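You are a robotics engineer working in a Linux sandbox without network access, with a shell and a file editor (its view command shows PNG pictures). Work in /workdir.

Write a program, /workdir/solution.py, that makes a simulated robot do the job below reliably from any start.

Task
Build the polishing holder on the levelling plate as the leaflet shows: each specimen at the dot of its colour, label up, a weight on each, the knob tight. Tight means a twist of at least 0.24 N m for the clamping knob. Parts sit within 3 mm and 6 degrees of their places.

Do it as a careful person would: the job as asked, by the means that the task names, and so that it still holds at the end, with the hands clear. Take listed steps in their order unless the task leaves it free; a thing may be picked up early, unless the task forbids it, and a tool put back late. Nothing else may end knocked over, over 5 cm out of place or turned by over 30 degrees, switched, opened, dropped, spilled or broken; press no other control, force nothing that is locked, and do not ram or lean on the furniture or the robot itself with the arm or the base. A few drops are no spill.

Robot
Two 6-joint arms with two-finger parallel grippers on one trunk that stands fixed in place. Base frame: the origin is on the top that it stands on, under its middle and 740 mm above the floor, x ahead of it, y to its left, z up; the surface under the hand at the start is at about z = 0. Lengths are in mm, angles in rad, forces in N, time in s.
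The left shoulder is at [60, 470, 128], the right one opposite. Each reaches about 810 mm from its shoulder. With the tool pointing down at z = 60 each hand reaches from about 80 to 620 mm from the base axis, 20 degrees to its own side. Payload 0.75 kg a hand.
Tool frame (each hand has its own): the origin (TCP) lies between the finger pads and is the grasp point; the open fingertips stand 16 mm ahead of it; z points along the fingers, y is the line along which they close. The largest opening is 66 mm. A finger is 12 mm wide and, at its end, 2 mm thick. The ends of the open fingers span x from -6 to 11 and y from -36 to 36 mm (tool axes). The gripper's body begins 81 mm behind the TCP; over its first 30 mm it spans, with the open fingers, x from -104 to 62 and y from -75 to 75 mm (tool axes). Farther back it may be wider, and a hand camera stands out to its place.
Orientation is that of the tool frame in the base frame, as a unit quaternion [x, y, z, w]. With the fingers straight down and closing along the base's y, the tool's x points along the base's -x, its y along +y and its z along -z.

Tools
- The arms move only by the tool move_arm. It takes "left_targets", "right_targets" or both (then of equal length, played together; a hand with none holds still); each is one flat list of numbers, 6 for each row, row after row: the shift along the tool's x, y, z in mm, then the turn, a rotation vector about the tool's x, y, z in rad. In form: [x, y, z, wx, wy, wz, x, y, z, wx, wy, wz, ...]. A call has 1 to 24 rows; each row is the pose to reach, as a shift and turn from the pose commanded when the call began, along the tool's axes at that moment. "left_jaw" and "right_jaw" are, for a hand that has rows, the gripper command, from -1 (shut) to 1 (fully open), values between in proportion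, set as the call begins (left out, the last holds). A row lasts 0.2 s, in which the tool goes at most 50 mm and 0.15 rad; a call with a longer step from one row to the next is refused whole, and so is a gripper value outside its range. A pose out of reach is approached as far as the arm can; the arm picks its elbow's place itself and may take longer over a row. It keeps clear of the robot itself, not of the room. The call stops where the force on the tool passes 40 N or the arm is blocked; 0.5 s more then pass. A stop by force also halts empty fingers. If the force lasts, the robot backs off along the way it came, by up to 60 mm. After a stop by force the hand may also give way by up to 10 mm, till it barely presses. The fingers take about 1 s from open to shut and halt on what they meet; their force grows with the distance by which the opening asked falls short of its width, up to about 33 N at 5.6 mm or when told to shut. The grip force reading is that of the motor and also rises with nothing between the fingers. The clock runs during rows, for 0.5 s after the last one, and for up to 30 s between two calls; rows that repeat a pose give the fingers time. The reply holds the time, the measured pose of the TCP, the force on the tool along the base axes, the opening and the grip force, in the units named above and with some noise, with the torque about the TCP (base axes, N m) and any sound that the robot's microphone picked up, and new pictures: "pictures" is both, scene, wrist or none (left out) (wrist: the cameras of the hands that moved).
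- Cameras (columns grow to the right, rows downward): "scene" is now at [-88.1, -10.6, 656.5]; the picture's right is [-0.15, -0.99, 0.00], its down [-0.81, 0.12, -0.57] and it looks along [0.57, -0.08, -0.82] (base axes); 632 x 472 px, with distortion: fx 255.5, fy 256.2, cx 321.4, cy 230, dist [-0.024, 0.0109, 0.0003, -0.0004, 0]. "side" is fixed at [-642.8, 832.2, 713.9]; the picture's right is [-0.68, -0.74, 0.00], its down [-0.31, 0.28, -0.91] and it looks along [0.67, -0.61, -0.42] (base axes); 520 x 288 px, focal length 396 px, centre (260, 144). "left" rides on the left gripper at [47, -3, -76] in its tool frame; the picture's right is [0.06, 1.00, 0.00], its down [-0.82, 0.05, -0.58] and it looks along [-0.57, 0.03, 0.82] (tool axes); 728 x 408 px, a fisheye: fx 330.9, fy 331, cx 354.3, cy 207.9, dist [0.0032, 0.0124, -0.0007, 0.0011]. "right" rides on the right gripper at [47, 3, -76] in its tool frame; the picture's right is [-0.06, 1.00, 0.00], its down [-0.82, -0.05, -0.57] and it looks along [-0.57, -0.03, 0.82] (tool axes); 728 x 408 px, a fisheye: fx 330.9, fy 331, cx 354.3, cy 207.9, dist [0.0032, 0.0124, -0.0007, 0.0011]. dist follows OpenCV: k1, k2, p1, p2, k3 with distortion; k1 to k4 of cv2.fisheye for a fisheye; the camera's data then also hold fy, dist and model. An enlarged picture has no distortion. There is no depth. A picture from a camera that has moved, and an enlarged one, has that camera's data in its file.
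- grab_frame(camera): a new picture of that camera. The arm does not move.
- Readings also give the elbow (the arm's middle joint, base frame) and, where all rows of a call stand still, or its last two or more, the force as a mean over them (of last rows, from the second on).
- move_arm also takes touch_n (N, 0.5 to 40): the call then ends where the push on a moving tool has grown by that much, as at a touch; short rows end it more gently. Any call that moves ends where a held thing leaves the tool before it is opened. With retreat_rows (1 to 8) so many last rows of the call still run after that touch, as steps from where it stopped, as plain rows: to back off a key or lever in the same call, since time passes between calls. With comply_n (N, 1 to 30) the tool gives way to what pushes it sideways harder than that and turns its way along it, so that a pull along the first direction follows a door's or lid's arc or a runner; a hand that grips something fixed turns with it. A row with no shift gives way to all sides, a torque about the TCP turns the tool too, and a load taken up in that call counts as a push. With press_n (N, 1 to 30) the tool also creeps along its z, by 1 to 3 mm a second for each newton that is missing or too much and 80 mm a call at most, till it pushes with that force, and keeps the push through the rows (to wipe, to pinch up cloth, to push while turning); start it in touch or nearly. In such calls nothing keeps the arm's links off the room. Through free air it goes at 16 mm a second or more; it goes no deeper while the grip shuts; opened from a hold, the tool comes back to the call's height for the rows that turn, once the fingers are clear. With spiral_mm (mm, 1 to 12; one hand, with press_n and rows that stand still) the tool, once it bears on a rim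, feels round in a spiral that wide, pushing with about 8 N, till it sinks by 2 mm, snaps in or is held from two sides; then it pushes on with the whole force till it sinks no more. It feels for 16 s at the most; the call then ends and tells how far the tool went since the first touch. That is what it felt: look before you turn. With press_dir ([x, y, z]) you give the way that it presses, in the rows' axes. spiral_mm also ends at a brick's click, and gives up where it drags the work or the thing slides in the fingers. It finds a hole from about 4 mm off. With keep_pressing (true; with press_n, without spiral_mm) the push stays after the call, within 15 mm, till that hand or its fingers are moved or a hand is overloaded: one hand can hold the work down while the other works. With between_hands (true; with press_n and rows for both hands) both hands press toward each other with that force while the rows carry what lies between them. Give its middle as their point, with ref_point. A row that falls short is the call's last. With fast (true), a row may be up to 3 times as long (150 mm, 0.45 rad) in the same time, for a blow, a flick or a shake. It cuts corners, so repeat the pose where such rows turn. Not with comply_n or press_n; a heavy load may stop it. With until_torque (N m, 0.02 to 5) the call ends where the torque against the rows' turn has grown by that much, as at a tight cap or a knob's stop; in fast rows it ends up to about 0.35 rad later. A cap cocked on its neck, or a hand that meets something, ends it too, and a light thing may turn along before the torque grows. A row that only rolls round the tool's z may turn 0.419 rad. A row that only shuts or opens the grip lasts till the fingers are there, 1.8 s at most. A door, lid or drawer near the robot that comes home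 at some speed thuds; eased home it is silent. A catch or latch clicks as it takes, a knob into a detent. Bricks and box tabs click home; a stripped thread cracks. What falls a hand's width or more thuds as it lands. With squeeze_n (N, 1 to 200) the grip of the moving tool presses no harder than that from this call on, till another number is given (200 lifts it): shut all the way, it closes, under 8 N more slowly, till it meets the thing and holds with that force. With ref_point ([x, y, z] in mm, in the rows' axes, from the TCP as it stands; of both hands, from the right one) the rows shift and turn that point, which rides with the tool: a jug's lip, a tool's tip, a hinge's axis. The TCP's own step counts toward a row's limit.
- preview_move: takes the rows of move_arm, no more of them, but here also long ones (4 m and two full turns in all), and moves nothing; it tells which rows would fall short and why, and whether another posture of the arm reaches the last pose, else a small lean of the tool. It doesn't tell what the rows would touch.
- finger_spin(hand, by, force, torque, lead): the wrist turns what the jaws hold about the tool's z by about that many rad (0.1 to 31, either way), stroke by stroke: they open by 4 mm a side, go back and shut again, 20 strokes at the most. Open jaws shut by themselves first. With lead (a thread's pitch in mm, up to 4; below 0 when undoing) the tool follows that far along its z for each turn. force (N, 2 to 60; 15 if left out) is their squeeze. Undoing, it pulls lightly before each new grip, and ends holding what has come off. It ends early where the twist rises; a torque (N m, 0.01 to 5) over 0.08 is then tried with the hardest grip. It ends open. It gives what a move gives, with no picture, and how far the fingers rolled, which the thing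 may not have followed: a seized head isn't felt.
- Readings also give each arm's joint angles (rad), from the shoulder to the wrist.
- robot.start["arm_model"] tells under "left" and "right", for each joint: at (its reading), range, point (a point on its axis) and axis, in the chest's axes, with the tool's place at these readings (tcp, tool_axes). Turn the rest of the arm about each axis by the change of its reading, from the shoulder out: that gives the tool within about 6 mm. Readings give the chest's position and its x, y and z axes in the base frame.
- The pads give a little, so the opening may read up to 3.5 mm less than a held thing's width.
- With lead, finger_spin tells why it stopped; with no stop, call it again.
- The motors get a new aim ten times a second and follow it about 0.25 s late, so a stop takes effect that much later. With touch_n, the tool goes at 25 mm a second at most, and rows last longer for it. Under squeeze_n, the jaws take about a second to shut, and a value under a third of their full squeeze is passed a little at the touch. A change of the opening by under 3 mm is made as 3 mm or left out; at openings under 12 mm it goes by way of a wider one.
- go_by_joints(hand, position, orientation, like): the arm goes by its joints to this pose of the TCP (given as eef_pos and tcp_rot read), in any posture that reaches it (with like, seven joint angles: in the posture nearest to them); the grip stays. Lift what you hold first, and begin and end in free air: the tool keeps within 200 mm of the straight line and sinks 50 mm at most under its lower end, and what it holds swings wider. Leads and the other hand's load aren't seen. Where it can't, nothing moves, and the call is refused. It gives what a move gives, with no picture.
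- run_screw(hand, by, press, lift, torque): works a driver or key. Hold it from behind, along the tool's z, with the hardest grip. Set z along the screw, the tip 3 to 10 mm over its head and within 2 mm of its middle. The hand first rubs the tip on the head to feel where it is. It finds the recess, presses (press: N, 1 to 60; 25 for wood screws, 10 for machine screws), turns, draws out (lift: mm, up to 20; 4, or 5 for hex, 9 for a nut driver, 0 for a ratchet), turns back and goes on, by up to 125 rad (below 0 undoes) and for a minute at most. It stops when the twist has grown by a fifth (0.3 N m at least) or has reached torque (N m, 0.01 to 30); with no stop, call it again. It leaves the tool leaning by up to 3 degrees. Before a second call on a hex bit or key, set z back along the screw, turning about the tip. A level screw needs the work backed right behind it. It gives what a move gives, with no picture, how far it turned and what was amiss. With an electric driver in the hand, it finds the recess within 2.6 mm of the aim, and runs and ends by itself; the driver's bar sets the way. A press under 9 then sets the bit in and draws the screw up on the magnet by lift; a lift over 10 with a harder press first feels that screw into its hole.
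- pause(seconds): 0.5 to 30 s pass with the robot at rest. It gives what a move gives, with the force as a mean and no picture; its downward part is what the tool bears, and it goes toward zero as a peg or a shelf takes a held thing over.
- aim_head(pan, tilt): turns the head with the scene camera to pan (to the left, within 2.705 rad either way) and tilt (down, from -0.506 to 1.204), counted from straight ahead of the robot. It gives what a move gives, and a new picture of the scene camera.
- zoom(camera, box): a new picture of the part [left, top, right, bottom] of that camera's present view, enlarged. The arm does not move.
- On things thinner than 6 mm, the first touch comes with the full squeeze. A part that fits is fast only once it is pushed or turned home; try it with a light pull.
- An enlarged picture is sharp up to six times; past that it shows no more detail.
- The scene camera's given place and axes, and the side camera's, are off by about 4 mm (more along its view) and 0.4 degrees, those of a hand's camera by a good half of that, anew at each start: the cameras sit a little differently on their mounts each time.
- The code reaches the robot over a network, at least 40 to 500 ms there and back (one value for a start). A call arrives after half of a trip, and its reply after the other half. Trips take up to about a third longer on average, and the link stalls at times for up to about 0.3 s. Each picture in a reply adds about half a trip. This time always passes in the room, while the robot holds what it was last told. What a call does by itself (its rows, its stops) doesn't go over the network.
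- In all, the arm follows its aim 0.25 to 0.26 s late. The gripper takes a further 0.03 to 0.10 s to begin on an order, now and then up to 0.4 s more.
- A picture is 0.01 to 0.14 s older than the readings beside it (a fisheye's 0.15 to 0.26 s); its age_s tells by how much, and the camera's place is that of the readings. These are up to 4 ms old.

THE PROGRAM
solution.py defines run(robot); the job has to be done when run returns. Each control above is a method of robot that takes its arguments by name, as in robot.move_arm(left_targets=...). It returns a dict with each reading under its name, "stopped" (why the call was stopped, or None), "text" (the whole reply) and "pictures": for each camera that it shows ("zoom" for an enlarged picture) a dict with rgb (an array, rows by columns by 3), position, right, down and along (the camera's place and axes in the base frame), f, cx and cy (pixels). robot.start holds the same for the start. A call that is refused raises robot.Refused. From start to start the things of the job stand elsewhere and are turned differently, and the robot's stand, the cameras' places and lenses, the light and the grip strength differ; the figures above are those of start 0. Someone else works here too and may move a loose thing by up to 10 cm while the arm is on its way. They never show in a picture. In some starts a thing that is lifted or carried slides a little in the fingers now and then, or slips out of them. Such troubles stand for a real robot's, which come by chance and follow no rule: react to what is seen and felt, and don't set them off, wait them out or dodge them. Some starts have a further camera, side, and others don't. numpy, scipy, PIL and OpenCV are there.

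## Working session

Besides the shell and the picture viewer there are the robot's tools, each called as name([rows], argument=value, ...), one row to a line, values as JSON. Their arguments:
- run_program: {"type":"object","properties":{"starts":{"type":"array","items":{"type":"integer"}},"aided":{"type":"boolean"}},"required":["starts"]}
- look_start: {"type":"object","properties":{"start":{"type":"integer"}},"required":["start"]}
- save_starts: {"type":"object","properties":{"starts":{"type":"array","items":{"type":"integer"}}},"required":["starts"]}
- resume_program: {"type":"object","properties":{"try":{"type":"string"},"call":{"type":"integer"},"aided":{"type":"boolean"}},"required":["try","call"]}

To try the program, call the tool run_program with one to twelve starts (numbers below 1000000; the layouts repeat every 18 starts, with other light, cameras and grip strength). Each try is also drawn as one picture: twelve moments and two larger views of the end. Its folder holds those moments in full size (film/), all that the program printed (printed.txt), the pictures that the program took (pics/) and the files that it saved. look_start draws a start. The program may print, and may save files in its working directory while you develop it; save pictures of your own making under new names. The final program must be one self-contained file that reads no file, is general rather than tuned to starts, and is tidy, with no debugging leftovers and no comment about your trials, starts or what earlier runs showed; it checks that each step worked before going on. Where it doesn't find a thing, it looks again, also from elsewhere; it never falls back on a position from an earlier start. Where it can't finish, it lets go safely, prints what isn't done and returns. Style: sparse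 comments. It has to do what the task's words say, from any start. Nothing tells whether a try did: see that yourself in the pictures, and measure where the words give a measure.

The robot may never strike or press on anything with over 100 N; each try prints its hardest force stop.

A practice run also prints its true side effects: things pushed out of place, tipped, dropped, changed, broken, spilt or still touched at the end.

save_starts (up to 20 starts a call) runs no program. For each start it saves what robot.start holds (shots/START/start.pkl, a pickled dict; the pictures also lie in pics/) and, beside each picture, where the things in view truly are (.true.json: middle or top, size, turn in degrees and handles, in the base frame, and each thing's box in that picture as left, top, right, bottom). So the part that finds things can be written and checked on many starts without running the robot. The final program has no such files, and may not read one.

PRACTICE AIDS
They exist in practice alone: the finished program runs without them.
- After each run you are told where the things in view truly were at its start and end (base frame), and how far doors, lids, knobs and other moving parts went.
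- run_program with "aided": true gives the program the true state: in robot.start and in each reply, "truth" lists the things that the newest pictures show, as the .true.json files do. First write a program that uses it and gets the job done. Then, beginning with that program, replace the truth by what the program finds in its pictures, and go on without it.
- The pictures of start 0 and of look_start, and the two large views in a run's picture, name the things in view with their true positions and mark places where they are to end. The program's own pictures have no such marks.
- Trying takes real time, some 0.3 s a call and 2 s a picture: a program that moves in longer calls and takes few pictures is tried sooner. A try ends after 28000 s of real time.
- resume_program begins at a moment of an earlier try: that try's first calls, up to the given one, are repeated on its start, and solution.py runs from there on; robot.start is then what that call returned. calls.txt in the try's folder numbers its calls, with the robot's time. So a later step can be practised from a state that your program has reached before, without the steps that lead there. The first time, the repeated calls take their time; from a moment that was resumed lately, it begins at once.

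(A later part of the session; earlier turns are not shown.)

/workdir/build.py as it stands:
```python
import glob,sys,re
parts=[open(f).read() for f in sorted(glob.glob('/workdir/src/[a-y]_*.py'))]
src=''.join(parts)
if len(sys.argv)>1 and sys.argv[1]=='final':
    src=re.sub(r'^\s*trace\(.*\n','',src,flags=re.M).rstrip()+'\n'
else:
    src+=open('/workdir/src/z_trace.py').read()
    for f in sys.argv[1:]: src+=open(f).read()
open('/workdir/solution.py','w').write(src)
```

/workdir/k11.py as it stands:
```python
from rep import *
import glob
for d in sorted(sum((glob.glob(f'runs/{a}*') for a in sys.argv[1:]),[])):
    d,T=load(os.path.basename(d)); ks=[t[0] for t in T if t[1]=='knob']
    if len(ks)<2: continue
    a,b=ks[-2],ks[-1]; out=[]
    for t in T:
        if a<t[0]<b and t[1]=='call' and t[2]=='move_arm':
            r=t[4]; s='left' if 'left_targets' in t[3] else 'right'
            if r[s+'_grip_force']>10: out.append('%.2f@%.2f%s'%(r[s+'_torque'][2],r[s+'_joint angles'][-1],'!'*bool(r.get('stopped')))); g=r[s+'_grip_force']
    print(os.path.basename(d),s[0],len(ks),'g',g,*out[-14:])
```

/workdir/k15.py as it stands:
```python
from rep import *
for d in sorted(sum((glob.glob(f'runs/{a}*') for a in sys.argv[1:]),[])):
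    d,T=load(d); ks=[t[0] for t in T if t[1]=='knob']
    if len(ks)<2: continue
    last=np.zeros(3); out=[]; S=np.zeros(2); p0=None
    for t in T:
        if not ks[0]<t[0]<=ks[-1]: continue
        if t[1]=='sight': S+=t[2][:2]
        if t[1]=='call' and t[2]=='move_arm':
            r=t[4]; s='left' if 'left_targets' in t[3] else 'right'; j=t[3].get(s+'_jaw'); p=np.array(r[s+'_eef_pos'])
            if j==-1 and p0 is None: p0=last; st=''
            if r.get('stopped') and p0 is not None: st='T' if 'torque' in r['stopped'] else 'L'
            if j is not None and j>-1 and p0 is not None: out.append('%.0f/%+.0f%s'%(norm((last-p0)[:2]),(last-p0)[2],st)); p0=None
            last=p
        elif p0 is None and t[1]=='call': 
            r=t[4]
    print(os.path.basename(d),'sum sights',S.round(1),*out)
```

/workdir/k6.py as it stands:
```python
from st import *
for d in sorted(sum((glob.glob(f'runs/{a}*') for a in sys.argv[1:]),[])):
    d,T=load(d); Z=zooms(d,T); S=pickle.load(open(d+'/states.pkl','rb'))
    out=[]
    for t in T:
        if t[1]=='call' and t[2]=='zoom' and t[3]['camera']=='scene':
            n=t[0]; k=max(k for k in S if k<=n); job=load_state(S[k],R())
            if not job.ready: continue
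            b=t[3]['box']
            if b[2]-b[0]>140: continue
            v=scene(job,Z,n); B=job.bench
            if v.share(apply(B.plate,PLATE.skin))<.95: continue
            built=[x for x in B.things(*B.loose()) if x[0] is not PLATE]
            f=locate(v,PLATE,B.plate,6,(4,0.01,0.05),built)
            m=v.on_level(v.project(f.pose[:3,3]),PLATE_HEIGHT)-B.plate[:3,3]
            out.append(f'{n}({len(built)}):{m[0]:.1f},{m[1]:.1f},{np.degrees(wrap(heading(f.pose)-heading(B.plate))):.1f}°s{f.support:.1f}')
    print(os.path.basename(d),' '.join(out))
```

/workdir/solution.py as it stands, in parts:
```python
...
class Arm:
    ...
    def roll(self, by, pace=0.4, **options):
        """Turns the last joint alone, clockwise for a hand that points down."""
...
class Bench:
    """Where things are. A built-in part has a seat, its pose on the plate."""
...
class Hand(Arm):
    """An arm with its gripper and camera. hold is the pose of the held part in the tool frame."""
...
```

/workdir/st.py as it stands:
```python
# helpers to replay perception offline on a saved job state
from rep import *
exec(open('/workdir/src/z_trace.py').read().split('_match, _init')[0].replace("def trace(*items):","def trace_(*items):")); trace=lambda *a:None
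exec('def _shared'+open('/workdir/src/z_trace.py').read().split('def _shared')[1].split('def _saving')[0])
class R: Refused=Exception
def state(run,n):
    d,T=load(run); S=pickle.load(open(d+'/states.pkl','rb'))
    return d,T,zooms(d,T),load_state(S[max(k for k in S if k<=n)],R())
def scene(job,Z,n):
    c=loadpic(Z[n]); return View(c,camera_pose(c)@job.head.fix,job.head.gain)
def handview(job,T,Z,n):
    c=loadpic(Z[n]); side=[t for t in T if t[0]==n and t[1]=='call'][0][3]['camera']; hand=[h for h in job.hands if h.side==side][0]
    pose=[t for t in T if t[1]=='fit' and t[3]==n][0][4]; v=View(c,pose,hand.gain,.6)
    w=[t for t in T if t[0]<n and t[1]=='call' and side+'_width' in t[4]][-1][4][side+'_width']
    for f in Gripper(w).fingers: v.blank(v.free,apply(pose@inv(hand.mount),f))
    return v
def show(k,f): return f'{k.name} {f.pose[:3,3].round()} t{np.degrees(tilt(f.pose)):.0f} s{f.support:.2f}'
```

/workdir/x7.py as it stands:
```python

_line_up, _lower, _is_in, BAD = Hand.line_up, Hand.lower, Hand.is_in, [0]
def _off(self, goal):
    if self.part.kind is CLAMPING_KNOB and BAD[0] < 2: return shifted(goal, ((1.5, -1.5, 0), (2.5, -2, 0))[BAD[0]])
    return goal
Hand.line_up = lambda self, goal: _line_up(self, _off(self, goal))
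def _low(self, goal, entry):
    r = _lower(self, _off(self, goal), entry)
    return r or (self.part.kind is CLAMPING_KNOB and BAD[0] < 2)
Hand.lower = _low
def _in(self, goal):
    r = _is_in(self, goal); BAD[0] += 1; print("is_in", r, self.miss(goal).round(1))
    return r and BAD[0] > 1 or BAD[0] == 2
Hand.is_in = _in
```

resume_program(try="038_start1013", call=246)

```text
start 1013: the program ran to its end; ended at 804 s after 160 calls; force stops 0; side effects: none; picture: runs/042_start1013/film.png
truly, at the start (base frame, mm): specimen disc middle [210.0, 197.0, 20.0], turned 103.0 degrees; guide disc middle [402.0, 327.0, 19.0], turned 109.0 degrees; spacer ring middle [191.0, 361.0, 14.0], turned 153.0 degrees; green specimen middle [254.0, -259.0, 20.0], turned -19.0 degrees; load weight middle [320.0, -170.0, 32.0], turned -90.0 degrees; black specimen middle [170.0, -170.0, 20.0], turned 57.0 degrees; load weight middle [320.0, -240.0, 32.0], turned -90.0 degrees; yellow specimen middle [176.0, -386.0, 20.0], turned 15.0 degrees; load weight middle [330.0, -358.0, 31.0], turned -141.0 degrees; red specimen middle [225.0, -342.0, 20.0], turned -88.0 degrees; load weight middle [408.0, -192.0, 31.0], turned 63.0 degrees; blue specimen middle [154.0, -261.0, 17.0], turned 54.0 degrees; load weight middle [442.0, -287.0, 31.0], turned -31.0 degrees; white specimen middle [258.0, -170.0, 20.0], turned -90.0 degrees; load weight middle [399.0, -370.0, 31.0], turned -80.0 degrees; clamping knob middle [277.0, 376.0, 15.0], turned 58.0 degrees
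truly, at the end (base frame, mm): specimen disc middle [270.0, -10.0, 32.0], turned 89.0 degrees; guide disc middle [270.0, -10.0, 67.0], turned 90.0 degrees; spacer ring middle [270.0, -11.0, 50.0], turned 113.0 degrees; green specimen middle [269.0, -67.0, 32.0], turned -4.0 degrees; load weight middle [320.0, -170.0, 32.0], turned -90.0 degrees; black specimen middle [318.0, -39.0, 32.0], turned 92.0 degrees; load weight middle [320.0, -240.0, 32.0], turned -90.0 degrees; yellow specimen middle [319.0, 17.0, 32.0], turned -154.0 degrees; load weight middle [330.0, -358.0, 31.0], turned -141.0 degrees; red specimen middle [271.0, 46.0, 32.0], turned 157.0 degrees; load weight middle [408.0, -192.0, 31.0], turned 63.0 degrees; blue specimen middle [222.0, 19.0, 32.0], turned 19.0 degrees; load weight middle [442.0, -287.0, 31.0], turned -31.0 degrees; white specimen middle [221.0, -37.0, 32.0], turned -52.0 degrees; load weight middle [399.0, -370.0, 31.0], turned -80.0 degrees; clamping knob middle [270.0, -10.0, 87.0], turned -173.0 degrees
is_in False [ 3.3 -4.6  4.5]
is_in False [ 3.9 -4.6  4.1]
Trouble: the clamping knob does not sit right
is_in True [0.2 0.4 0.9]
1908, in step
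    hand.tighten()
    ~~~~~~~~~~~~^^
  File "solution.py", line 2019, in _only
    _tighten(self); raise KeyboardInterrupt
                    ^^^^^^^^^^^^^^^^^^^^^^^
KeyboardInterrupt
```

```bash
cd /workdir; export OMP_NUM_THREADS=1; python3 rep.py 042_start1013 plan take home lined check trouble knob survey @find | cut -c1-170; python3 k15.py 042; python3 k11.py 042; python3 k6.py 042
```

```text
246 PLAN clamping knob left lean 12/0.0 cost 0.7/0.4 final True
248 PLAN clamping knob left lean 12/0.0 cost 0.6/0.3 final True
254 take [ 1.8 -0.3 -0.5]
262 lined [-0.1  0.5  8.4] 0.1
265 home [array([ 3.35, -4.63,  4.47,  2.72]), 0]
271 lined [-0.4 -0.1 11.1] 0.1
275 home [array([ 3.95, -4.57,  4.1 ,  5.47]), 0]
278 CHECK clamping knob [ -4.6   3.6 -12.6  11.4  -8.1   1. ] s0.16
280 CHECK clamping knob [-5.2 -0.1 -2.9  6.   0.5  1.1] s0.05
280 TROUBLE Failed('the clamping knob does not sit right')
283 CHECK clamping knob [-5.3 -0.2 -2.9  6.   0.5  1.2] s0.05
290 survey cla[301, -61, 180] loa[442, -286, 0] loa[399, -369, 0] loa[330, -357, 0] loa[407, -191, 1] loa[320, -240, 0] loa[320, -170, 0]
290 PLAN clamping knob right lean 128/0.0 cost 10.2/1.7 final False
292 PLAN clamping knob right lean 128/0.0 cost 10.1/1.6 final False
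296 take [-0.7  0.4 -0. ]
305 PLAN clamping knob left lean 52/0.0 cost 2.7/1.1 final True
308 PLAN clamping knob left lean 52/0.0 cost 2.6/0.9 final True
312 take [ 1.4 -0.2  0.1]
322 lined [ 0.5  0.2 10.3] 0.2
326 home [array([0.19, 0.4 , 0.9 , 0.15]), 0]
329 CHECK clamping knob [-0.1  0.4  1.3  0.4  1.3  0.8] s0.79
335 knob [0.6 0.3 8.7] s0.75 tw -0.01
344 knob [0.7 0.3 7.3] s0.83 tw -0.01
352 knob [0.7 0.3 6.3] s0.80 tw -0.02
359 knob [0.7 0.3 5.3] s0.81 tw -0.01
367 knob [0.7 0.3 4.2] s0.78 tw -0.00
374 knob [0.7 0.3 3.3] s0.78 tw 0.04
383 knob [0.7 0.3 2.3] s0.75 tw -0.04
391 knob [0.7 0.3 1.2] s0.74 tw -0.07
405 knob [-0.5 -0.2  0.9] s0.64 tw 0.03
042_start1013 sum sights [0.  0.1] 1/-0 0/+0 1/-0 0/+0 0/+1 1/-0 1/-1 0/-0T
042_start1013 r 9 g 28.3 0.06@-2.59 -0.22@-0.39! 0.07@-0.39 0.27@-0.37 0.36@-0.34 0.39@-0.33 0.39@-0.30 0.40@-0.29 0.37@-0.26 0.45@-0.25 0.11@-0.25
042_start1013 280(9):0.0,-0.0,0.0°s0.7 282(9):-0.0,-0.0,-0.0°s0.6 283(9):0.0,-0.0,-0.0°s0.7 284(9):-0.0,-0.0,-0.0°s0.7
```

```bash
cd /workdir; python3 build.py final; awk 'length>110' solution.py; python3 k19.py | head -5; python3 build.py; python3 -c "import solution"
```

```text
unused arg outline eye
unused arg outline eye
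['# Sizes in mm. A loose part has its origin in its middle; the plate has it on its top face.', '# Ranges of hue, saturation and value, once the mat has been brought to MAT_COLOUR.', '# For the knob: half a stroke (rad), twists over the idle one (N m), and squeezes (N).', '        # A nearly straight elbow has to fold slowly, or its effort reads as a force on the tool.']
['print("Not done: " + ", ".join(left) if left else "The holder is built.")', 'print(f"Trouble: {trouble}")']
[]
```

run_program(starts=[1998,2000,2002,2003,2005,2006,2007,2008,2011,2013,2014,2015])

```text
start 1998: the program ran to its end; ended at 965 s after 516 calls; force stops 0; side effects: none; picture: runs/043_start1998/film.png
truly, at the start (base frame, mm): specimen disc middle [253.0, 95.0, 20.0], turned -90.0 degrees; guide disc middle [476.0, 194.0, 19.0], turned -10.0 degrees; spacer ring middle [187.0, 243.0, 14.0], turned 102.0 degrees; green specimen middle [241.0, -344.0, 20.0], turned -94.0 degrees; load weight middle [320.0, -270.0, 32.0], turned -90.0 degrees; black specimen middle [66.0, -125.0, 12.0], turned -125.0 degrees; load weight middle [320.0, -340.0, 32.0], turned -90.0 degrees; yellow specimen middle [94.0, -267.0, 12.0], turned -125.0 degrees; load weight middle [309.0, -462.0, 31.0], turned -19.0 degrees; red specimen middle [229.0, -463.0, 20.0], turned 69.0 degrees; load weight middle [369.0, -244.0, 32.0], turned 12.0 degrees; blue specimen middle [175.0, -323.0, 20.0], turned -101.0 degrees; load weight middle [380.0, -340.0, 32.0], turned -90.0 degrees; white specimen middle [258.0, -270.0, 20.0], turned -90.0 degrees; load weight middle [348.0, -408.0, 31.0], turned -169.0 degrees; clamping knob middle [291.0, 262.0, 17.0], turned 83.0 degrees
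truly, at the end (base frame, mm): specimen disc middle [270.0, -111.0, 32.0], turned -90.0 degrees; guide disc middle [270.0, -111.0, 67.0], turned 90.0 degrees; spacer ring middle [270.0, -111.0, 50.0], turned 1.0 degrees; green specimen middle [270.0, -167.0, 32.0], turned -64.0 degrees; load weight middle [270.0, -166.0, 67.0], turned -69.0 degrees; black specimen middle [319.0, -139.0, 32.0], turned -106.0 degrees; load weight middle [319.0, -82.0, 67.0], turned 24.0 degrees; yellow specimen middle [319.0, -82.0, 32.0], turned -56.0 degrees; load weight middle [222.0, -82.0, 67.0], turned 15.0 degrees; red specimen middle [269.0, -54.0, 32.0], turned 15.0 degrees; load weight middle [221.0, -139.0, 67.0], turned 21.0 degrees; blue specimen middle [221.0, -83.0, 32.0], turned -112.0 degrees; load weight middle [319.0, -138.0, 67.0], turned -35.0 degrees; white specimen middle [222.0, -139.0, 32.0], turned -73.0 degrees; load weight middle [270.0, -54.0, 67.0], turned 151.0 degrees; clamping knob middle [270.0, -110.0, 87.0], turned -119.0 degrees
Trouble: the guide disc is not seen in the fingers
The holder is built.

start 2000: the program ran to its end; ended at 975 s after 511 calls; force stops 0; side effects: none; picture: runs/043_start2000/film.png
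truly, at the start (base frame, mm): specimen disc middle [210.0, 189.0, 20.0], turned -92.0 degrees; guide disc middle [435.0, 311.0, 19.0], turned -120.0 degrees; spacer ring middle [213.0, 349.0, 14.0], turned 31.0 degrees; green specimen middle [225.0, -238.0, 20.0], turned -168.0 degrees; load weight middle [320.0, -170.0, 32.0], turned -90.0 degrees; black specimen middle [118.0, -156.0, 12.0], turned 150.0 degrees; load weight middle [320.0, -240.0, 32.0], turned -90.0 degrees; yellow specimen middle [205.0, -383.0, 20.0], turned 104.0 degrees; load weight middle [320.0, -310.0, 32.0], turned -90.0 degrees; red specimen middle [295.0, -377.0, 20.0], turned -88.0 degrees; load weight middle [380.0, -170.0, 32.0], turned -90.0 degrees; blue specimen middle [88.0, -244.0, 12.0], turned 32.0 degrees; load weight middle [462.0, -264.0, 31.0], turned -57.0 degrees; white specimen middle [274.0, -161.0, 20.0], turned 75.0 degrees; load weight middle [360.0, -386.0, 31.0], turned -114.0 degrees; clamping knob middle [274.0, 380.0, 14.0], turned 136.0 degrees
truly, at the end (base frame, mm): specimen disc middle [270.0, -11.0, 32.0], turned -89.0 degrees; guide disc middle [269.0, -10.0, 67.0], turned -150.0 degrees; spacer ring middle [270.0, -10.0, 50.0], turned 12.0 degrees; green specimen middle [270.0, -66.0, 32.0], turned -160.0 degrees; load weight middle [270.0, 45.0, 67.0], turned 147.0 degrees; black specimen middle [319.0, -38.0, 32.0], turned 177.0 degrees; load weight middle [317.0, -39.0, 67.0], turned -66.0 degrees; yellow specimen middle [318.0, 18.0, 32.0], turned -134.0 degrees; load weight middle [221.0, -38.0, 67.0], turned -45.0 degrees; red specimen middle [270.0, 46.0, 32.0], turned 148.0 degrees; load weight middle [221.0, 18.0, 67.0], turned -84.0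 degrees; blue specimen middle [221.0, 17.0, 32.0], turned -3.0 degrees; load weight middle [318.0, 18.0, 67.0], turned 62.0 degrees; white specimen middle [222.0, -39.0, 32.0], turned 126.0 degrees; load weight middle [269.0, -67.0, 67.0], turned -69.0 degrees; clamping knob middle [270.0, -10.0, 87.0], turned -112.0 degrees
The holder is built.

start 2002: the program ran to its end; ended at 939 s after 494 calls; force stops 0; side effects: none; picture: runs/043_start2002/film.png
truly, at the start (base frame, mm): specimen disc middle [253.0, 195.0, 20.0], turned -90.0 degrees; guide disc middle [462.0, 330.0, 19.0], turned 167.0 degrees; spacer ring middle [268.0, 376.0, 12.0], turned 8.0 degrees; green specimen middle [246.0, -228.0, 20.0], turned -56.0 degrees; load weight middle [320.0, -170.0, 32.0], turned -90.0 degrees; black specimen middle [195.0, -170.0, 20.0], turned -90.0 degrees; load weight middle [320.0, -240.0, 32.0], turned -90.0 degrees; yellow specimen middle [200.0, -357.0, 20.0], turned -163.0 degrees; load weight middle [320.0, -310.0, 32.0], turned -90.0 degrees; red specimen middle [254.0, -384.0, 20.0], turned 94.0 degrees; load weight middle [460.0, -199.0, 31.0], turned -154.0 degrees; blue specimen middle [195.0, -267.0, 20.0], turned -91.0 degrees; load weight middle [452.0, -292.0, 31.0], turned 68.0 degrees; white specimen middle [263.0, -140.0, 20.0], turned 106.0 degrees; load weight middle [466.0, -347.0, 31.0], turned 130.0 degrees; clamping knob middle [285.0, 325.0, 17.0], turned -90.0 degrees
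truly, at the end (base frame, mm): specimen disc middle [270.0, -10.0, 32.0], turned -90.0 degrees; guide disc middle [270.0, -10.0, 67.0], turned 90.0 degrees; spacer ring middle [270.0, -10.0, 50.0], turned -74.0 degrees; green specimen middle [270.0, -67.0, 32.0], turned -52.0 degrees; load weight middle [270.0, 46.0, 67.0], turned 128.0 degrees; black specimen middle [318.0, -39.0, 32.0], turned -44.0 degrees; load weight middle [319.0, 18.0, 67.0], turned 68.0 degrees; yellow specimen middle [319.0, 18.0, 32.0], turned -48.0 degrees; load weight middle [222.0, 18.0, 67.0], turned -81.0 degrees; red specimen middle [270.0, 46.0, 32.0], turned 11.0 degrees; load weight middle [270.0, -67.0, 67.0], turned -135.0 degrees; blue specimen middle [221.0, 17.0, 32.0], turned -127.0 degrees; load weight middle [221.0, -38.0, 67.0], turned 93.0 degrees; white specimen middle [222.0, -39.0, 32.0], turned 128.0 degrees; load weight middle [319.0, -38.0, 67.0], turned -116.0 degrees; clamping knob middle [270.0, -10.0, 87.0], turned -128.0 degrees
Trouble: the load weight has moved
The holder is built.

start 2003: the program ran to its end; ended at 802 s after 489 calls; force stops 0; side effects: none; picture: runs/043_start2003/film.png
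truly, at the start (base frame, mm): specimen disc middle [210.0, 197.0, 20.0], turned 103.0 degrees; guide disc middle [402.0, 327.0, 19.0], turned 109.0 degrees; spacer ring middle [191.0, 361.0, 14.0], turned 153.0 degrees; green specimen middle [254.0, -259.0, 20.0], turned -19.0 degrees; load weight middle [320.0, -170.0, 32.0], turned -90.0 degrees; black specimen middle [170.0, -170.0, 20.0], turned 57.0 degrees; load weight middle [320.0, -240.0, 32.0], turned -90.0 degrees; yellow specimen middle [176.0, -386.0, 20.0], turned 15.0 degrees; load weight middle [330.0, -358.0, 31.0], turned -141.0 degrees; red specimen middle [225.0, -342.0, 20.0], turned -88.0 degrees; load weight middle [408.0, -192.0, 31.0], turned 63.0 degrees; blue specimen middle [154.0, -261.0, 17.0], turned 54.0 degrees; load weight middle [442.0, -287.0, 31.0], turned -31.0 degrees; white specimen middle [258.0, -170.0, 20.0], turned -90.0 degrees; load weight middle [399.0, -370.0, 31.0], turned -80.0 degrees; clamping knob middle [277.0, 376.0, 15.0], turned 58.0 degrees
truly, at the end (base frame, mm): specimen disc middle [270.0, -10.0, 32.0], turned 90.0 degrees; guide disc middle [270.0, -10.0, 67.0], turned 90.0 degrees; spacer ring middle [270.0, -9.0, 50.0], turned 120.0 degrees; green specimen middle [270.0, -66.0, 32.0], turned 1.0 degrees; load weight middle [319.0, 18.0, 67.0], turned 47.0 degrees; black specimen middle [319.0, -38.0, 32.0], turned 96.0 degrees; load weight middle [270.0, 46.0, 67.0], turned 167.0 degrees; yellow specimen middle [319.0, 18.0, 32.0], turned 176.0 degrees; load weight middle [318.0, -38.0, 67.0], turned -82.0 degrees; red specimen middle [271.0, 46.0, 32.0], turned -180.0 degrees; load weight middle [221.0, 18.0, 67.0], turned 77.0 degrees;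 blue specimen middle [222.0, 19.0, 32.0], turned 38.0 degrees; load weight middle [270.0, -66.0, 67.0], turned 10.0 degrees; white specimen middle [221.0, -38.0, 32.0], turned -76.0 degrees; load weight middle [221.0, -38.0, 67.0], turned -42.0 degrees; clamping knob middle [270.0, -10.0, 87.0], turned -134.0 degrees
The holder is built.

start 2005: the program ran to its end; ended at 833 s after 472 calls; force stops 0; side effects: none; picture: runs/043_start2005/film.png
truly, at the start (base frame, mm): specimen disc middle [212.0, 253.0, 20.0], turned 180.0 degrees; guide disc middle [471.0, 367.0, 19.0], turned 71.0 degrees; spacer ring middle [236.0, 427.0, 12.0], turned -98.0 degrees; green specimen middle [258.0, -190.0, 20.0], turned -90.0 degrees; load weight middle [320.0, -120.0, 32.0], turned -90.0 degrees; black specimen middle [188.0, -168.0, 20.0], turned 162.0 degrees; load weight middle [320.0, -190.0, 32.0], turned -90.0 degrees; yellow specimen middle [154.0, -305.0, 17.0], turned -52.0 degrees; load weight middle [331.0, -336.0, 31.0], turned -138.0 degrees; red specimen middle [216.0, -350.0, 17.0], turned -60.0 degrees; load weight middle [359.0, -86.0, 31.0], turned 92.0 degrees; blue specimen middle [46.0, -169.0, 12.0], turned -76.0 degrees; load weight middle [432.0, -228.0, 31.0], turned -9.0 degrees; white specimen middle [258.0, -120.0, 20.0], turned -90.0 degrees; load weight middle [427.0, -306.0, 31.0], turned 25.0 degrees; clamping knob middle [285.0, 375.0, 17.0], turned -90.0 degrees
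truly, at the end (base frame, mm): specimen disc middle [270.0, 41.0, 32.0], turned 150.0 degrees; guide disc middle [270.0, 40.0, 67.0], turned 30.0 degrees; spacer ring middle [270.0, 40.0, 50.0], turned -89.0 degrees; green specimen middle [270.0, -16.0, 32.0], turned -92.0 degrees; load weight middle [271.0, 96.0, 67.0], turned 180.0 degrees; black specimen middle [319.0, 13.0, 32.0], turned -154.0 degrees; load weight middle [319.0, 68.0, 67.0], turned 67.0 degrees; yellow specimen middle [319.0, 69.0, 32.0], turned 143.0 degrees; load weight middle [318.0, 11.0, 67.0], turned -109.0 degrees; red specimen middle [270.0, 97.0, 32.0], turned 119.0 degrees; load weight middle [221.0, 68.0, 67.0], turned 78.0 degrees; blue specimen middle [221.0, 69.0, 32.0], turned -100.0 degrees; load weight middle [222.0, 12.0, 67.0], turned 29.0 degrees; white specimen middle [221.0, 13.0, 32.0], turned -65.0 degrees; load weight middle [269.0, -17.0, 67.0], turned 62.0 degrees; clamping knob middle [270.0, 40.0, 87.0], turned -151.0 degrees
The holder is built.

start 2006: the program ran to its end; ended at 930 s after 476 calls; force stops 0; side effects: none; picture: runs/043_start2006/film.png
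truly, at the start (base frame, mm): specimen disc middle [253.0, 245.0, 20.0], turned -90.0 degrees; guide disc middle [403.0, 338.0, 19.0], turned -90.0 degrees; spacer ring middle [109.0, 287.0, 6.0], turned -122.0 degrees; green specimen middle [258.0, -190.0, 20.0], turned -90.0 degrees; load weight middle [320.0, -120.0, 32.0], turned -90.0 degrees; black specimen middle [143.0, -162.0, 12.0], turned -85.0 degrees; load weight middle [320.0, -190.0, 32.0], turned -90.0 degrees; yellow specimen middle [45.0, -247.0, 12.0], turned -47.0 degrees; load weight middle [320.0, -260.0, 32.0], turned -90.0 degrees; red specimen middle [287.0, -311.0, 20.0], turned -66.0 degrees; load weight middle [434.0, -121.0, 31.0], turned -135.0 degrees; blue specimen middle [203.0, -235.0, 20.0], turned -141.0 degrees; load weight middle [399.0, -209.0, 32.0], turned -72.0 degrees; white specimen middle [258.0, -120.0, 20.0], turned -90.0 degrees; load weight middle [400.0, -351.0, 23.0], turned 176.0 degrees; clamping knob middle [285.0, 375.0, 17.0], turned -90.0 degrees
truly, at the end (base frame, mm): specimen disc middle [271.0, 39.0, 32.0], turned -90.0 degrees; guide disc middle [271.0, 39.0, 67.0], turned -150.0 degrees; spacer ring middle [271.0, 39.0, 50.0], turned -94.0 degrees; green specimen middle [271.0, -17.0, 32.0], turned -85.0 degrees; load weight middle [271.0, 95.0, 67.0], turned 58.0 degrees; black specimen middle [319.0, 11.0, 32.0], turned -49.0 degrees; load weight middle [319.0, 67.0, 67.0], turned 82.0 degrees; yellow specimen middle [319.0, 68.0, 32.0], turned 67.0 degrees; load weight middle [319.0, 11.0, 67.0], turned -54.0 degrees; red specimen middle [271.0, 96.0, 32.0], turned 159.0 degrees; load weight middle [222.0, 12.0, 67.0], turned -110.0 degrees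; blue specimen middle [222.0, 67.0, 32.0], turned -130.0 degrees; load weight middle [270.0, -17.0, 67.0], turned -43.0 degrees; white specimen middle [222.0, 10.0, 32.0], turned -71.0 degrees; load weight middle [222.0, 67.0, 67.0], turned 179.0 degrees; clamping knob middle [270.0, 39.0, 87.0], turned 176.0 degrees
The holder is built.

start 2007: the program ran to its end; ended at 852 s after 511 calls; force stops 0; side effects: none; picture: runs/043_start2007/film.png
truly, at the start (base frame, mm): specimen disc middle [253.0, 195.0, 20.0], turned -90.0 degrees; guide disc middle [443.0, 351.0, 19.0], turned -158.0 degrees; spacer ring middle [218.0, 375.0, 12.0], turned 138.0 degrees; green specimen middle [258.0, -240.0, 20.0], turned -90.0 degrees; load weight middle [320.0, -170.0, 32.0], turned -90.0 degrees; black specimen middle [77.0, -169.0, 12.0], turned -50.0 degrees; load weight middle [320.0, -240.0, 32.0], turned -90.0 degrees; yellow specimen middle [19.0, -259.0, 12.0], turned -152.0 degrees; load weight middle [338.0, -375.0, 31.0], turned 27.0 degrees; red specimen middle [226.0, -396.0, 18.0], turned -146.0 degrees; load weight middle [380.0, -170.0, 32.0], turned -90.0 degrees; blue specimen middle [202.0, -286.0, 20.0], turned 82.0 degrees; load weight middle [380.0, -240.0, 32.0], turned -90.0 degrees; white specimen middle [273.0, -178.0, 20.0], turned 171.0 degrees; load weight middle [427.0, -342.0, 31.0], turned -51.0 degrees; clamping knob middle [285.0, 325.0, 17.0], turned -90.0 degrees
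truly, at the end (base frame, mm): specimen disc middle [270.0, -10.0, 32.0], turned -90.0 degrees; guide disc middle [270.0, -10.0, 67.0], turned 150.0 degrees; spacer ring middle [270.0, -10.0, 50.0], turned 73.0 degrees; green specimen middle [270.0, -66.0, 32.0], turned -73.0 degrees; load weight middle [270.0, 45.0, 67.0], turned 46.0 degrees; black specimen middle [319.0, -38.0, 32.0], turned -41.0 degrees; load weight middle [222.0, 18.0, 67.0], turned -96.0 degrees; yellow specimen middle [319.0, 19.0, 32.0], turned -103.0 degrees; load weight middle [269.0, -67.0, 67.0], turned 54.0 degrees; red specimen middle [270.0, 46.0, 32.0], turned 64.0 degrees; load weight middle [319.0, 18.0, 67.0], turned 56.0 degrees; blue specimen middle [221.0, 19.0, 32.0], turned 47.0 degrees; load weight middle [318.0, -39.0, 67.0], turned -50.0 degrees; white specimen middle [221.0, -38.0, 32.0], turned -161.0 degrees; load weight middle [221.0, -37.0, 67.0], turned 3.0 degrees; clamping knob middle [270.0, -10.0, 87.0], turned -127.0 degrees
The holder is built.

start 2008: the program ran to its end; ended at 869 s after 495 calls; force stops 0; side effects: none; picture: runs/043_start2008/film.png
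truly, at the start (base frame, mm): specimen disc middle [253.0, 95.0, 20.0], turned -90.0 degrees; guide disc middle [459.0, 187.0, 19.0], turned 94.0 degrees; spacer ring middle [335.0, 281.0, 11.0], turned -98.0 degrees; green specimen middle [258.0, -340.0, 20.0], turned -90.0 degrees; load weight middle [280.0, -293.0, 20.0], turned 143.0 degrees; black specimen middle [41.0, -133.0, 12.0], turned -146.0 degrees; load weight middle [320.0, -340.0, 32.0], turned -90.0 degrees; yellow specimen middle [14.0, -284.0, 12.0], turned 163.0 degrees; load weight middle [294.0, -393.0, 31.0], turned 48.0 degrees; red specimen middle [276.0, -463.0, 20.0], turned -55.0 degrees; load weight middle [408.0, -213.0, 31.0], turned 71.0 degrees; blue specimen middle [190.0, -290.0, 20.0], turned 98.0 degrees; load weight middle [380.0, -340.0, 32.0], turned -90.0 degrees; white specimen middle [252.0, -269.0, 20.0], turned -91.0 degrees; load weight middle [422.0, -405.0, 31.0], turned 109.0 degrees; clamping knob middle [261.0, 257.0, 17.0], turned -44.0 degrees
truly, at the end (base frame, mm): specimen disc middle [270.0, -110.0, 32.0], turned -91.0 degrees; guide disc middle [270.0, -110.0, 67.0], turned 90.0 degrees; spacer ring middle [270.0, -111.0, 50.0], turned 132.0 degrees; green specimen middle [270.0, -166.0, 32.0], turned -66.0 degrees; load weight middle [269.0, -165.0, 67.0], turned -168.0 degrees; black specimen middle [318.0, -139.0, 32.0], turned -122.0 degrees; load weight middle [318.0, -82.0, 67.0], turned 14.0 degrees; yellow specimen middle [319.0, -84.0, 32.0], turned -148.0 degrees; load weight middle [270.0, -54.0, 67.0], turned -7.0 degrees; red specimen middle [270.0, -54.0, 32.0], turned -131.0 degrees; load weight middle [221.0, -138.0, 67.0], turned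 71.0 degrees; blue specimen middle [221.0, -82.0, 32.0], turned 72.0 degrees; load weight middle [221.0, -82.0, 67.0], turned -76.0 degrees; white specimen middle [221.0, -138.0, 32.0], turned -19.0 degrees; load weight middle [318.0, -139.0, 67.0], turned 168.0 degrees; clamping knob middle [270.0, -110.0, 87.0], turned 120.0 degrees
The holder is built.

start 2011: the program ran to its end; ended at 866 s after 522 calls; force stops 0; side effects: none; picture: runs/043_start2011/film.png
truly, at the start (base frame, mm): specimen disc middle [253.0, 195.0, 20.0], turned -90.0 degrees; guide disc middle [470.0, 328.0, 19.0], turned -82.0 degrees; spacer ring middle [94.0, 192.0, 6.0], turned -91.0 degrees; green specimen middle [258.0, -240.0, 20.0], turned -90.0 degrees; load weight middle [320.0, -170.0, 32.0], turned -90.0 degrees; black specimen middle [41.0, -115.0, 12.0], turned -70.0 degrees; load weight middle [320.0, -240.0, 32.0], turned -90.0 degrees; yellow specimen middle [236.0, -361.0, 20.0], turned 169.0 degrees; load weight middle [314.0, -352.0, 31.0], turned -178.0 degrees; red specimen middle [258.0, -310.0, 20.0], turned -90.0 degrees; load weight middle [371.0, -85.0, 31.0], turned 173.0 degrees; blue specimen middle [48.0, -309.0, 12.0], turned 94.0 degrees; load weight middle [380.0, -240.0, 32.0], turned -90.0 degrees; white specimen middle [258.0, -170.0, 20.0], turned -90.0 degrees; load weight middle [512.0, -314.0, 12.0], turned -46.0 degrees; clamping knob middle [324.0, 382.0, 13.0], turned -126.0 degrees
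truly, at the end (base frame, mm): specimen disc middle [270.0, -10.0, 32.0], turned -90.0 degrees; guide disc middle [270.0, -11.0, 67.0], turned -150.0 degrees; spacer ring middle [270.0, -10.0, 50.0], turned -30.0 degrees; green specimen middle [271.0, -67.0, 32.0], turned -60.0 degrees; load weight middle [270.0, 46.0, 67.0], turned 50.0 degrees; black specimen middle [319.0, -39.0, 32.0], turned -38.0 degrees; load weight middle [222.0, 17.0, 67.0], turned -86.0 degrees; yellow specimen middle [319.0, 18.0, 32.0], turned -69.0 degrees; load weight middle [221.0, -39.0, 67.0], turned -152.0 degrees; red specimen middle [271.0, 46.0, 32.0], turned 169.0 degrees; load weight middle [318.0, 18.0, 67.0], turned -171.0 degrees; blue specimen middle [221.0, 18.0, 32.0], turned -20.0 degrees; load weight middle [270.0, -67.0, 67.0], turned -60.0 degrees; white specimen middle [222.0, -38.0, 32.0], turned -68.0 degrees; load weight middle [319.0, -38.0, 67.0], turned -94.0 degrees; clamping knob middle [270.0, -10.0, 87.0], turned -80.0 degrees
Trouble: the spacer ring has moved
The holder is built.

start 2013: the program ran to its end; ended at 921 s after 546 calls; force stops 1, the hardest at 41 N; side effects: none; picture: runs/043_start2013/film.png
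truly, at the start (base frame, mm): specimen disc middle [253.0, 195.0, 20.0], turned -90.0 degrees; guide disc middle [461.0, 364.0, 19.0], turned -112.0 degrees; spacer ring middle [92.0, 147.0, 6.0], turned -21.0 degrees; green specimen middle [216.0, -241.0, 20.0], turned 54.0 degrees; load weight middle [344.0, -95.0, 33.0], turned 15.0 degrees; black specimen middle [66.0, -56.0, 12.0], turned 174.0 degrees; load weight middle [320.0, -240.0, 32.0], turned -90.0 degrees; yellow specimen middle [99.0, -291.0, 12.0], turned -73.0 degrees; load weight middle [320.0, -310.0, 32.0], turned -90.0 degrees; red specimen middle [189.0, -342.0, 20.0], turned 9.0 degrees; load weight middle [472.0, -137.0, 20.0], turned -23.0 degrees; blue specimen middle [55.0, -165.0, 12.0], turned -175.0 degrees; load weight middle [380.0, -240.0, 32.0], turned -90.0 degrees; white specimen middle [258.0, -170.0, 20.0], turned -90.0 degrees; load weight middle [380.0, -310.0, 32.0], turned -90.0 degrees; clamping knob middle [296.0, 349.0, 17.0], turned 67.0 degrees
truly, at the end (base frame, mm): specimen disc middle [270.0, -10.0, 32.0], turned -90.0 degrees; guide disc middle [270.0, -10.0, 67.0], turned -150.0 degrees; spacer ring middle [270.0, -10.0, 50.0], turned 5.0 degrees; green specimen middle [270.0, -66.0, 32.0], turned 57.0 degrees; load weight middle [270.0, -66.0, 67.0], turned 161.0 degrees; black specimen middle [318.0, -38.0, 32.0], turned -42.0 degrees; load weight middle [271.0, 46.0, 67.0], turned 140.0 degrees; yellow specimen middle [318.0, 17.0, 32.0], turned -5.0 degrees; load weight middle [221.0, -38.0, 67.0], turned -24.0 degrees; red specimen middle [270.0, 46.0, 32.0], turned -95.0 degrees; load weight middle [222.0, 19.0, 67.0], turned 161.0 degrees; blue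 specimen middle [221.0, 18.0, 32.0], turned 131.0 degrees; load weight middle [319.0, 17.0, 67.0], turned 61.0 degrees; white specimen middle [222.0, -38.0, 32.0], turned -66.0 degrees; load weight middle [319.0, -38.0, 67.0], turned -37.0 degrees; clamping knob middle [270.0, -10.0, 87.0], turned 26.0 degrees
Trouble: the right arm stopped: stopped in row 19 (right hand): the force on the tool passed its limit at 41 N (the readings are from after the stop); the commanded pose is now the measured one
The holder is built.

start 2014: the program ran to its end; ended at 839 s after 502 calls; force stops 0; side effects: none; picture: runs/043_start2014/film.png
truly, at the start (base frame, mm): specimen disc middle [163.0, 201.0, 20.0], turned 77.0 degrees; guide disc middle [389.0, 220.0, 19.0], turned -6.0 degrees; spacer ring middle [205.0, 374.0, 13.0], turned 175.0 degrees; green specimen middle [258.0, -240.0, 20.0], turned -90.0 degrees; load weight middle [320.0, -170.0, 32.0], turned -90.0 degrees; black specimen middle [168.0, -184.0, 20.0], turned 32.0 degrees; load weight middle [320.0, -240.0, 32.0], turned -90.0 degrees; yellow specimen middle [192.0, -354.0, 20.0], turned -177.0 degrees; load weight middle [289.0, -402.0, 23.0], turned -14.0 degrees; red specimen middle [258.0, -310.0, 20.0], turned -90.0 degrees; load weight middle [423.0, -225.0, 31.0], turned -168.0 degrees; blue specimen middle [202.0, -277.0, 20.0], turned -61.0 degrees; load weight middle [426.0, -285.0, 31.0], turned 82.0 degrees; white specimen middle [261.0, -144.0, 20.0], turned -60.0 degrees; load weight middle [355.0, -367.0, 31.0], turned 129.0 degrees; clamping knob middle [283.0, 350.0, 17.0], turned 2.0 degrees
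truly, at the end (base frame, mm): specimen disc middle [270.0, -10.0, 32.0], turned 90.0 degrees; guide disc middle [270.0, -10.0, 67.0], turned -30.0 degrees; spacer ring middle [270.0, -10.0, 50.0], turned -80.0 degrees; green specimen middle [270.0, -66.0, 32.0], turned -86.0 degrees; load weight middle [319.0, 18.0, 67.0], turned 59.0 degrees; black specimen middle [318.0, -38.0, 32.0], turned 72.0 degrees; load weight middle [270.0, 45.0, 67.0], turned 135.0 degrees; yellow specimen middle [318.0, 18.0, 32.0], turned -58.0 degrees; load weight middle [221.0, 17.0, 67.0], turned 8.0 degrees; red specimen middle [270.0, 46.0, 32.0], turned 155.0 degrees; load weight middle [269.0, -67.0, 67.0], turned -136.0 degrees; blue specimen middle [221.0, 18.0, 32.0], turned -68.0 degrees; load weight middle [221.0, -39.0, 67.0], turned 132.0 degrees; white specimen middle [222.0, -38.0, 32.0], turned -35.0 degrees; load weight middle [319.0, -38.0, 67.0], turned -161.0 degrees; clamping knob middle [270.0, -10.0, 87.0], turned -33.0 degrees
Trouble: the right arm stopped: stopped in row 8 (right hand): the held thing left the tool; the commanded pose is now the measured one
The holder is built.

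start 2015: the program ran to its end; ended at 819 s after 504 calls; force stops 0; side effects: none; picture: runs/043_start2015/film.png
truly, at the start (base frame, mm): specimen disc middle [253.0, 195.0, 20.0], turned -90.0 degrees; guide disc middle [425.0, 343.0, 19.0], turned 174.0 degrees; spacer ring middle [72.0, 220.0, 6.0], turned 63.0 degrees; green specimen middle [218.0, -228.0, 20.0], turned -177.0 degrees; load weight middle [320.0, -170.0, 32.0], turned -90.0 degrees; black specimen middle [151.0, -140.0, 16.0], turned -114.0 degrees; load weight middle [320.0, -240.0, 32.0], turned -90.0 degrees; yellow specimen middle [195.0, -310.0, 20.0], turned -90.0 degrees; load weight middle [315.0, -365.0, 31.0], turned -17.0 degrees; red specimen middle [265.0, -338.0, 20.0], turned -115.0 degrees; load weight middle [415.0, -160.0, 31.0], turned -164.0 degrees; blue specimen middle [99.0, -228.0, 12.0], turned 108.0 degrees; load weight middle [380.0, -240.0, 32.0], turned -90.0 degrees; white specimen middle [271.0, -154.0, 20.0], turned 87.0 degrees; load weight middle [440.0, -289.0, 31.0], turned 121.0 degrees; clamping knob middle [227.0, 355.0, 17.0], turned 141.0 degrees
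truly, at the end (base frame, mm): specimen disc middle [270.0, -11.0, 32.0], turned -90.0 degrees; guide disc middle [270.0, -10.0, 67.0], turned 150.0 degrees; spacer ring middle [270.0, -11.0, 50.0], turned 90.0 degrees; green specimen middle [270.0, -67.0, 32.0], turned -168.0 degrees; load weight middle [270.0, 46.0, 67.0], turned 160.0 degrees; black specimen middle [319.0, -39.0, 32.0], turned -176.0 degrees; load weight middle [319.0, 17.0, 67.0], turned 44.0 degrees; yellow specimen middle [319.0, 18.0, 32.0], turned 23.0 degrees; load weight middle [221.0, -39.0, 67.0], turned 32.0 degrees; red specimen middle [270.0, 45.0, 32.0], turned 147.0 degrees; load weight middle [319.0, -39.0, 67.0], turned -121.0 degrees; blue specimen middle [221.0, 18.0, 32.0], turned 68.0 degrees; load weight middle [222.0, 18.0, 67.0], turned -82.0 degrees; white specimen middle [221.0, -40.0, 32.0], turned 147.0 degrees; load weight middle [270.0, -67.0, 67.0], turned 147.0 degrees; clamping knob middle [270.0, -10.0, 87.0], turned 112.0 degrees
The holder is built.
```

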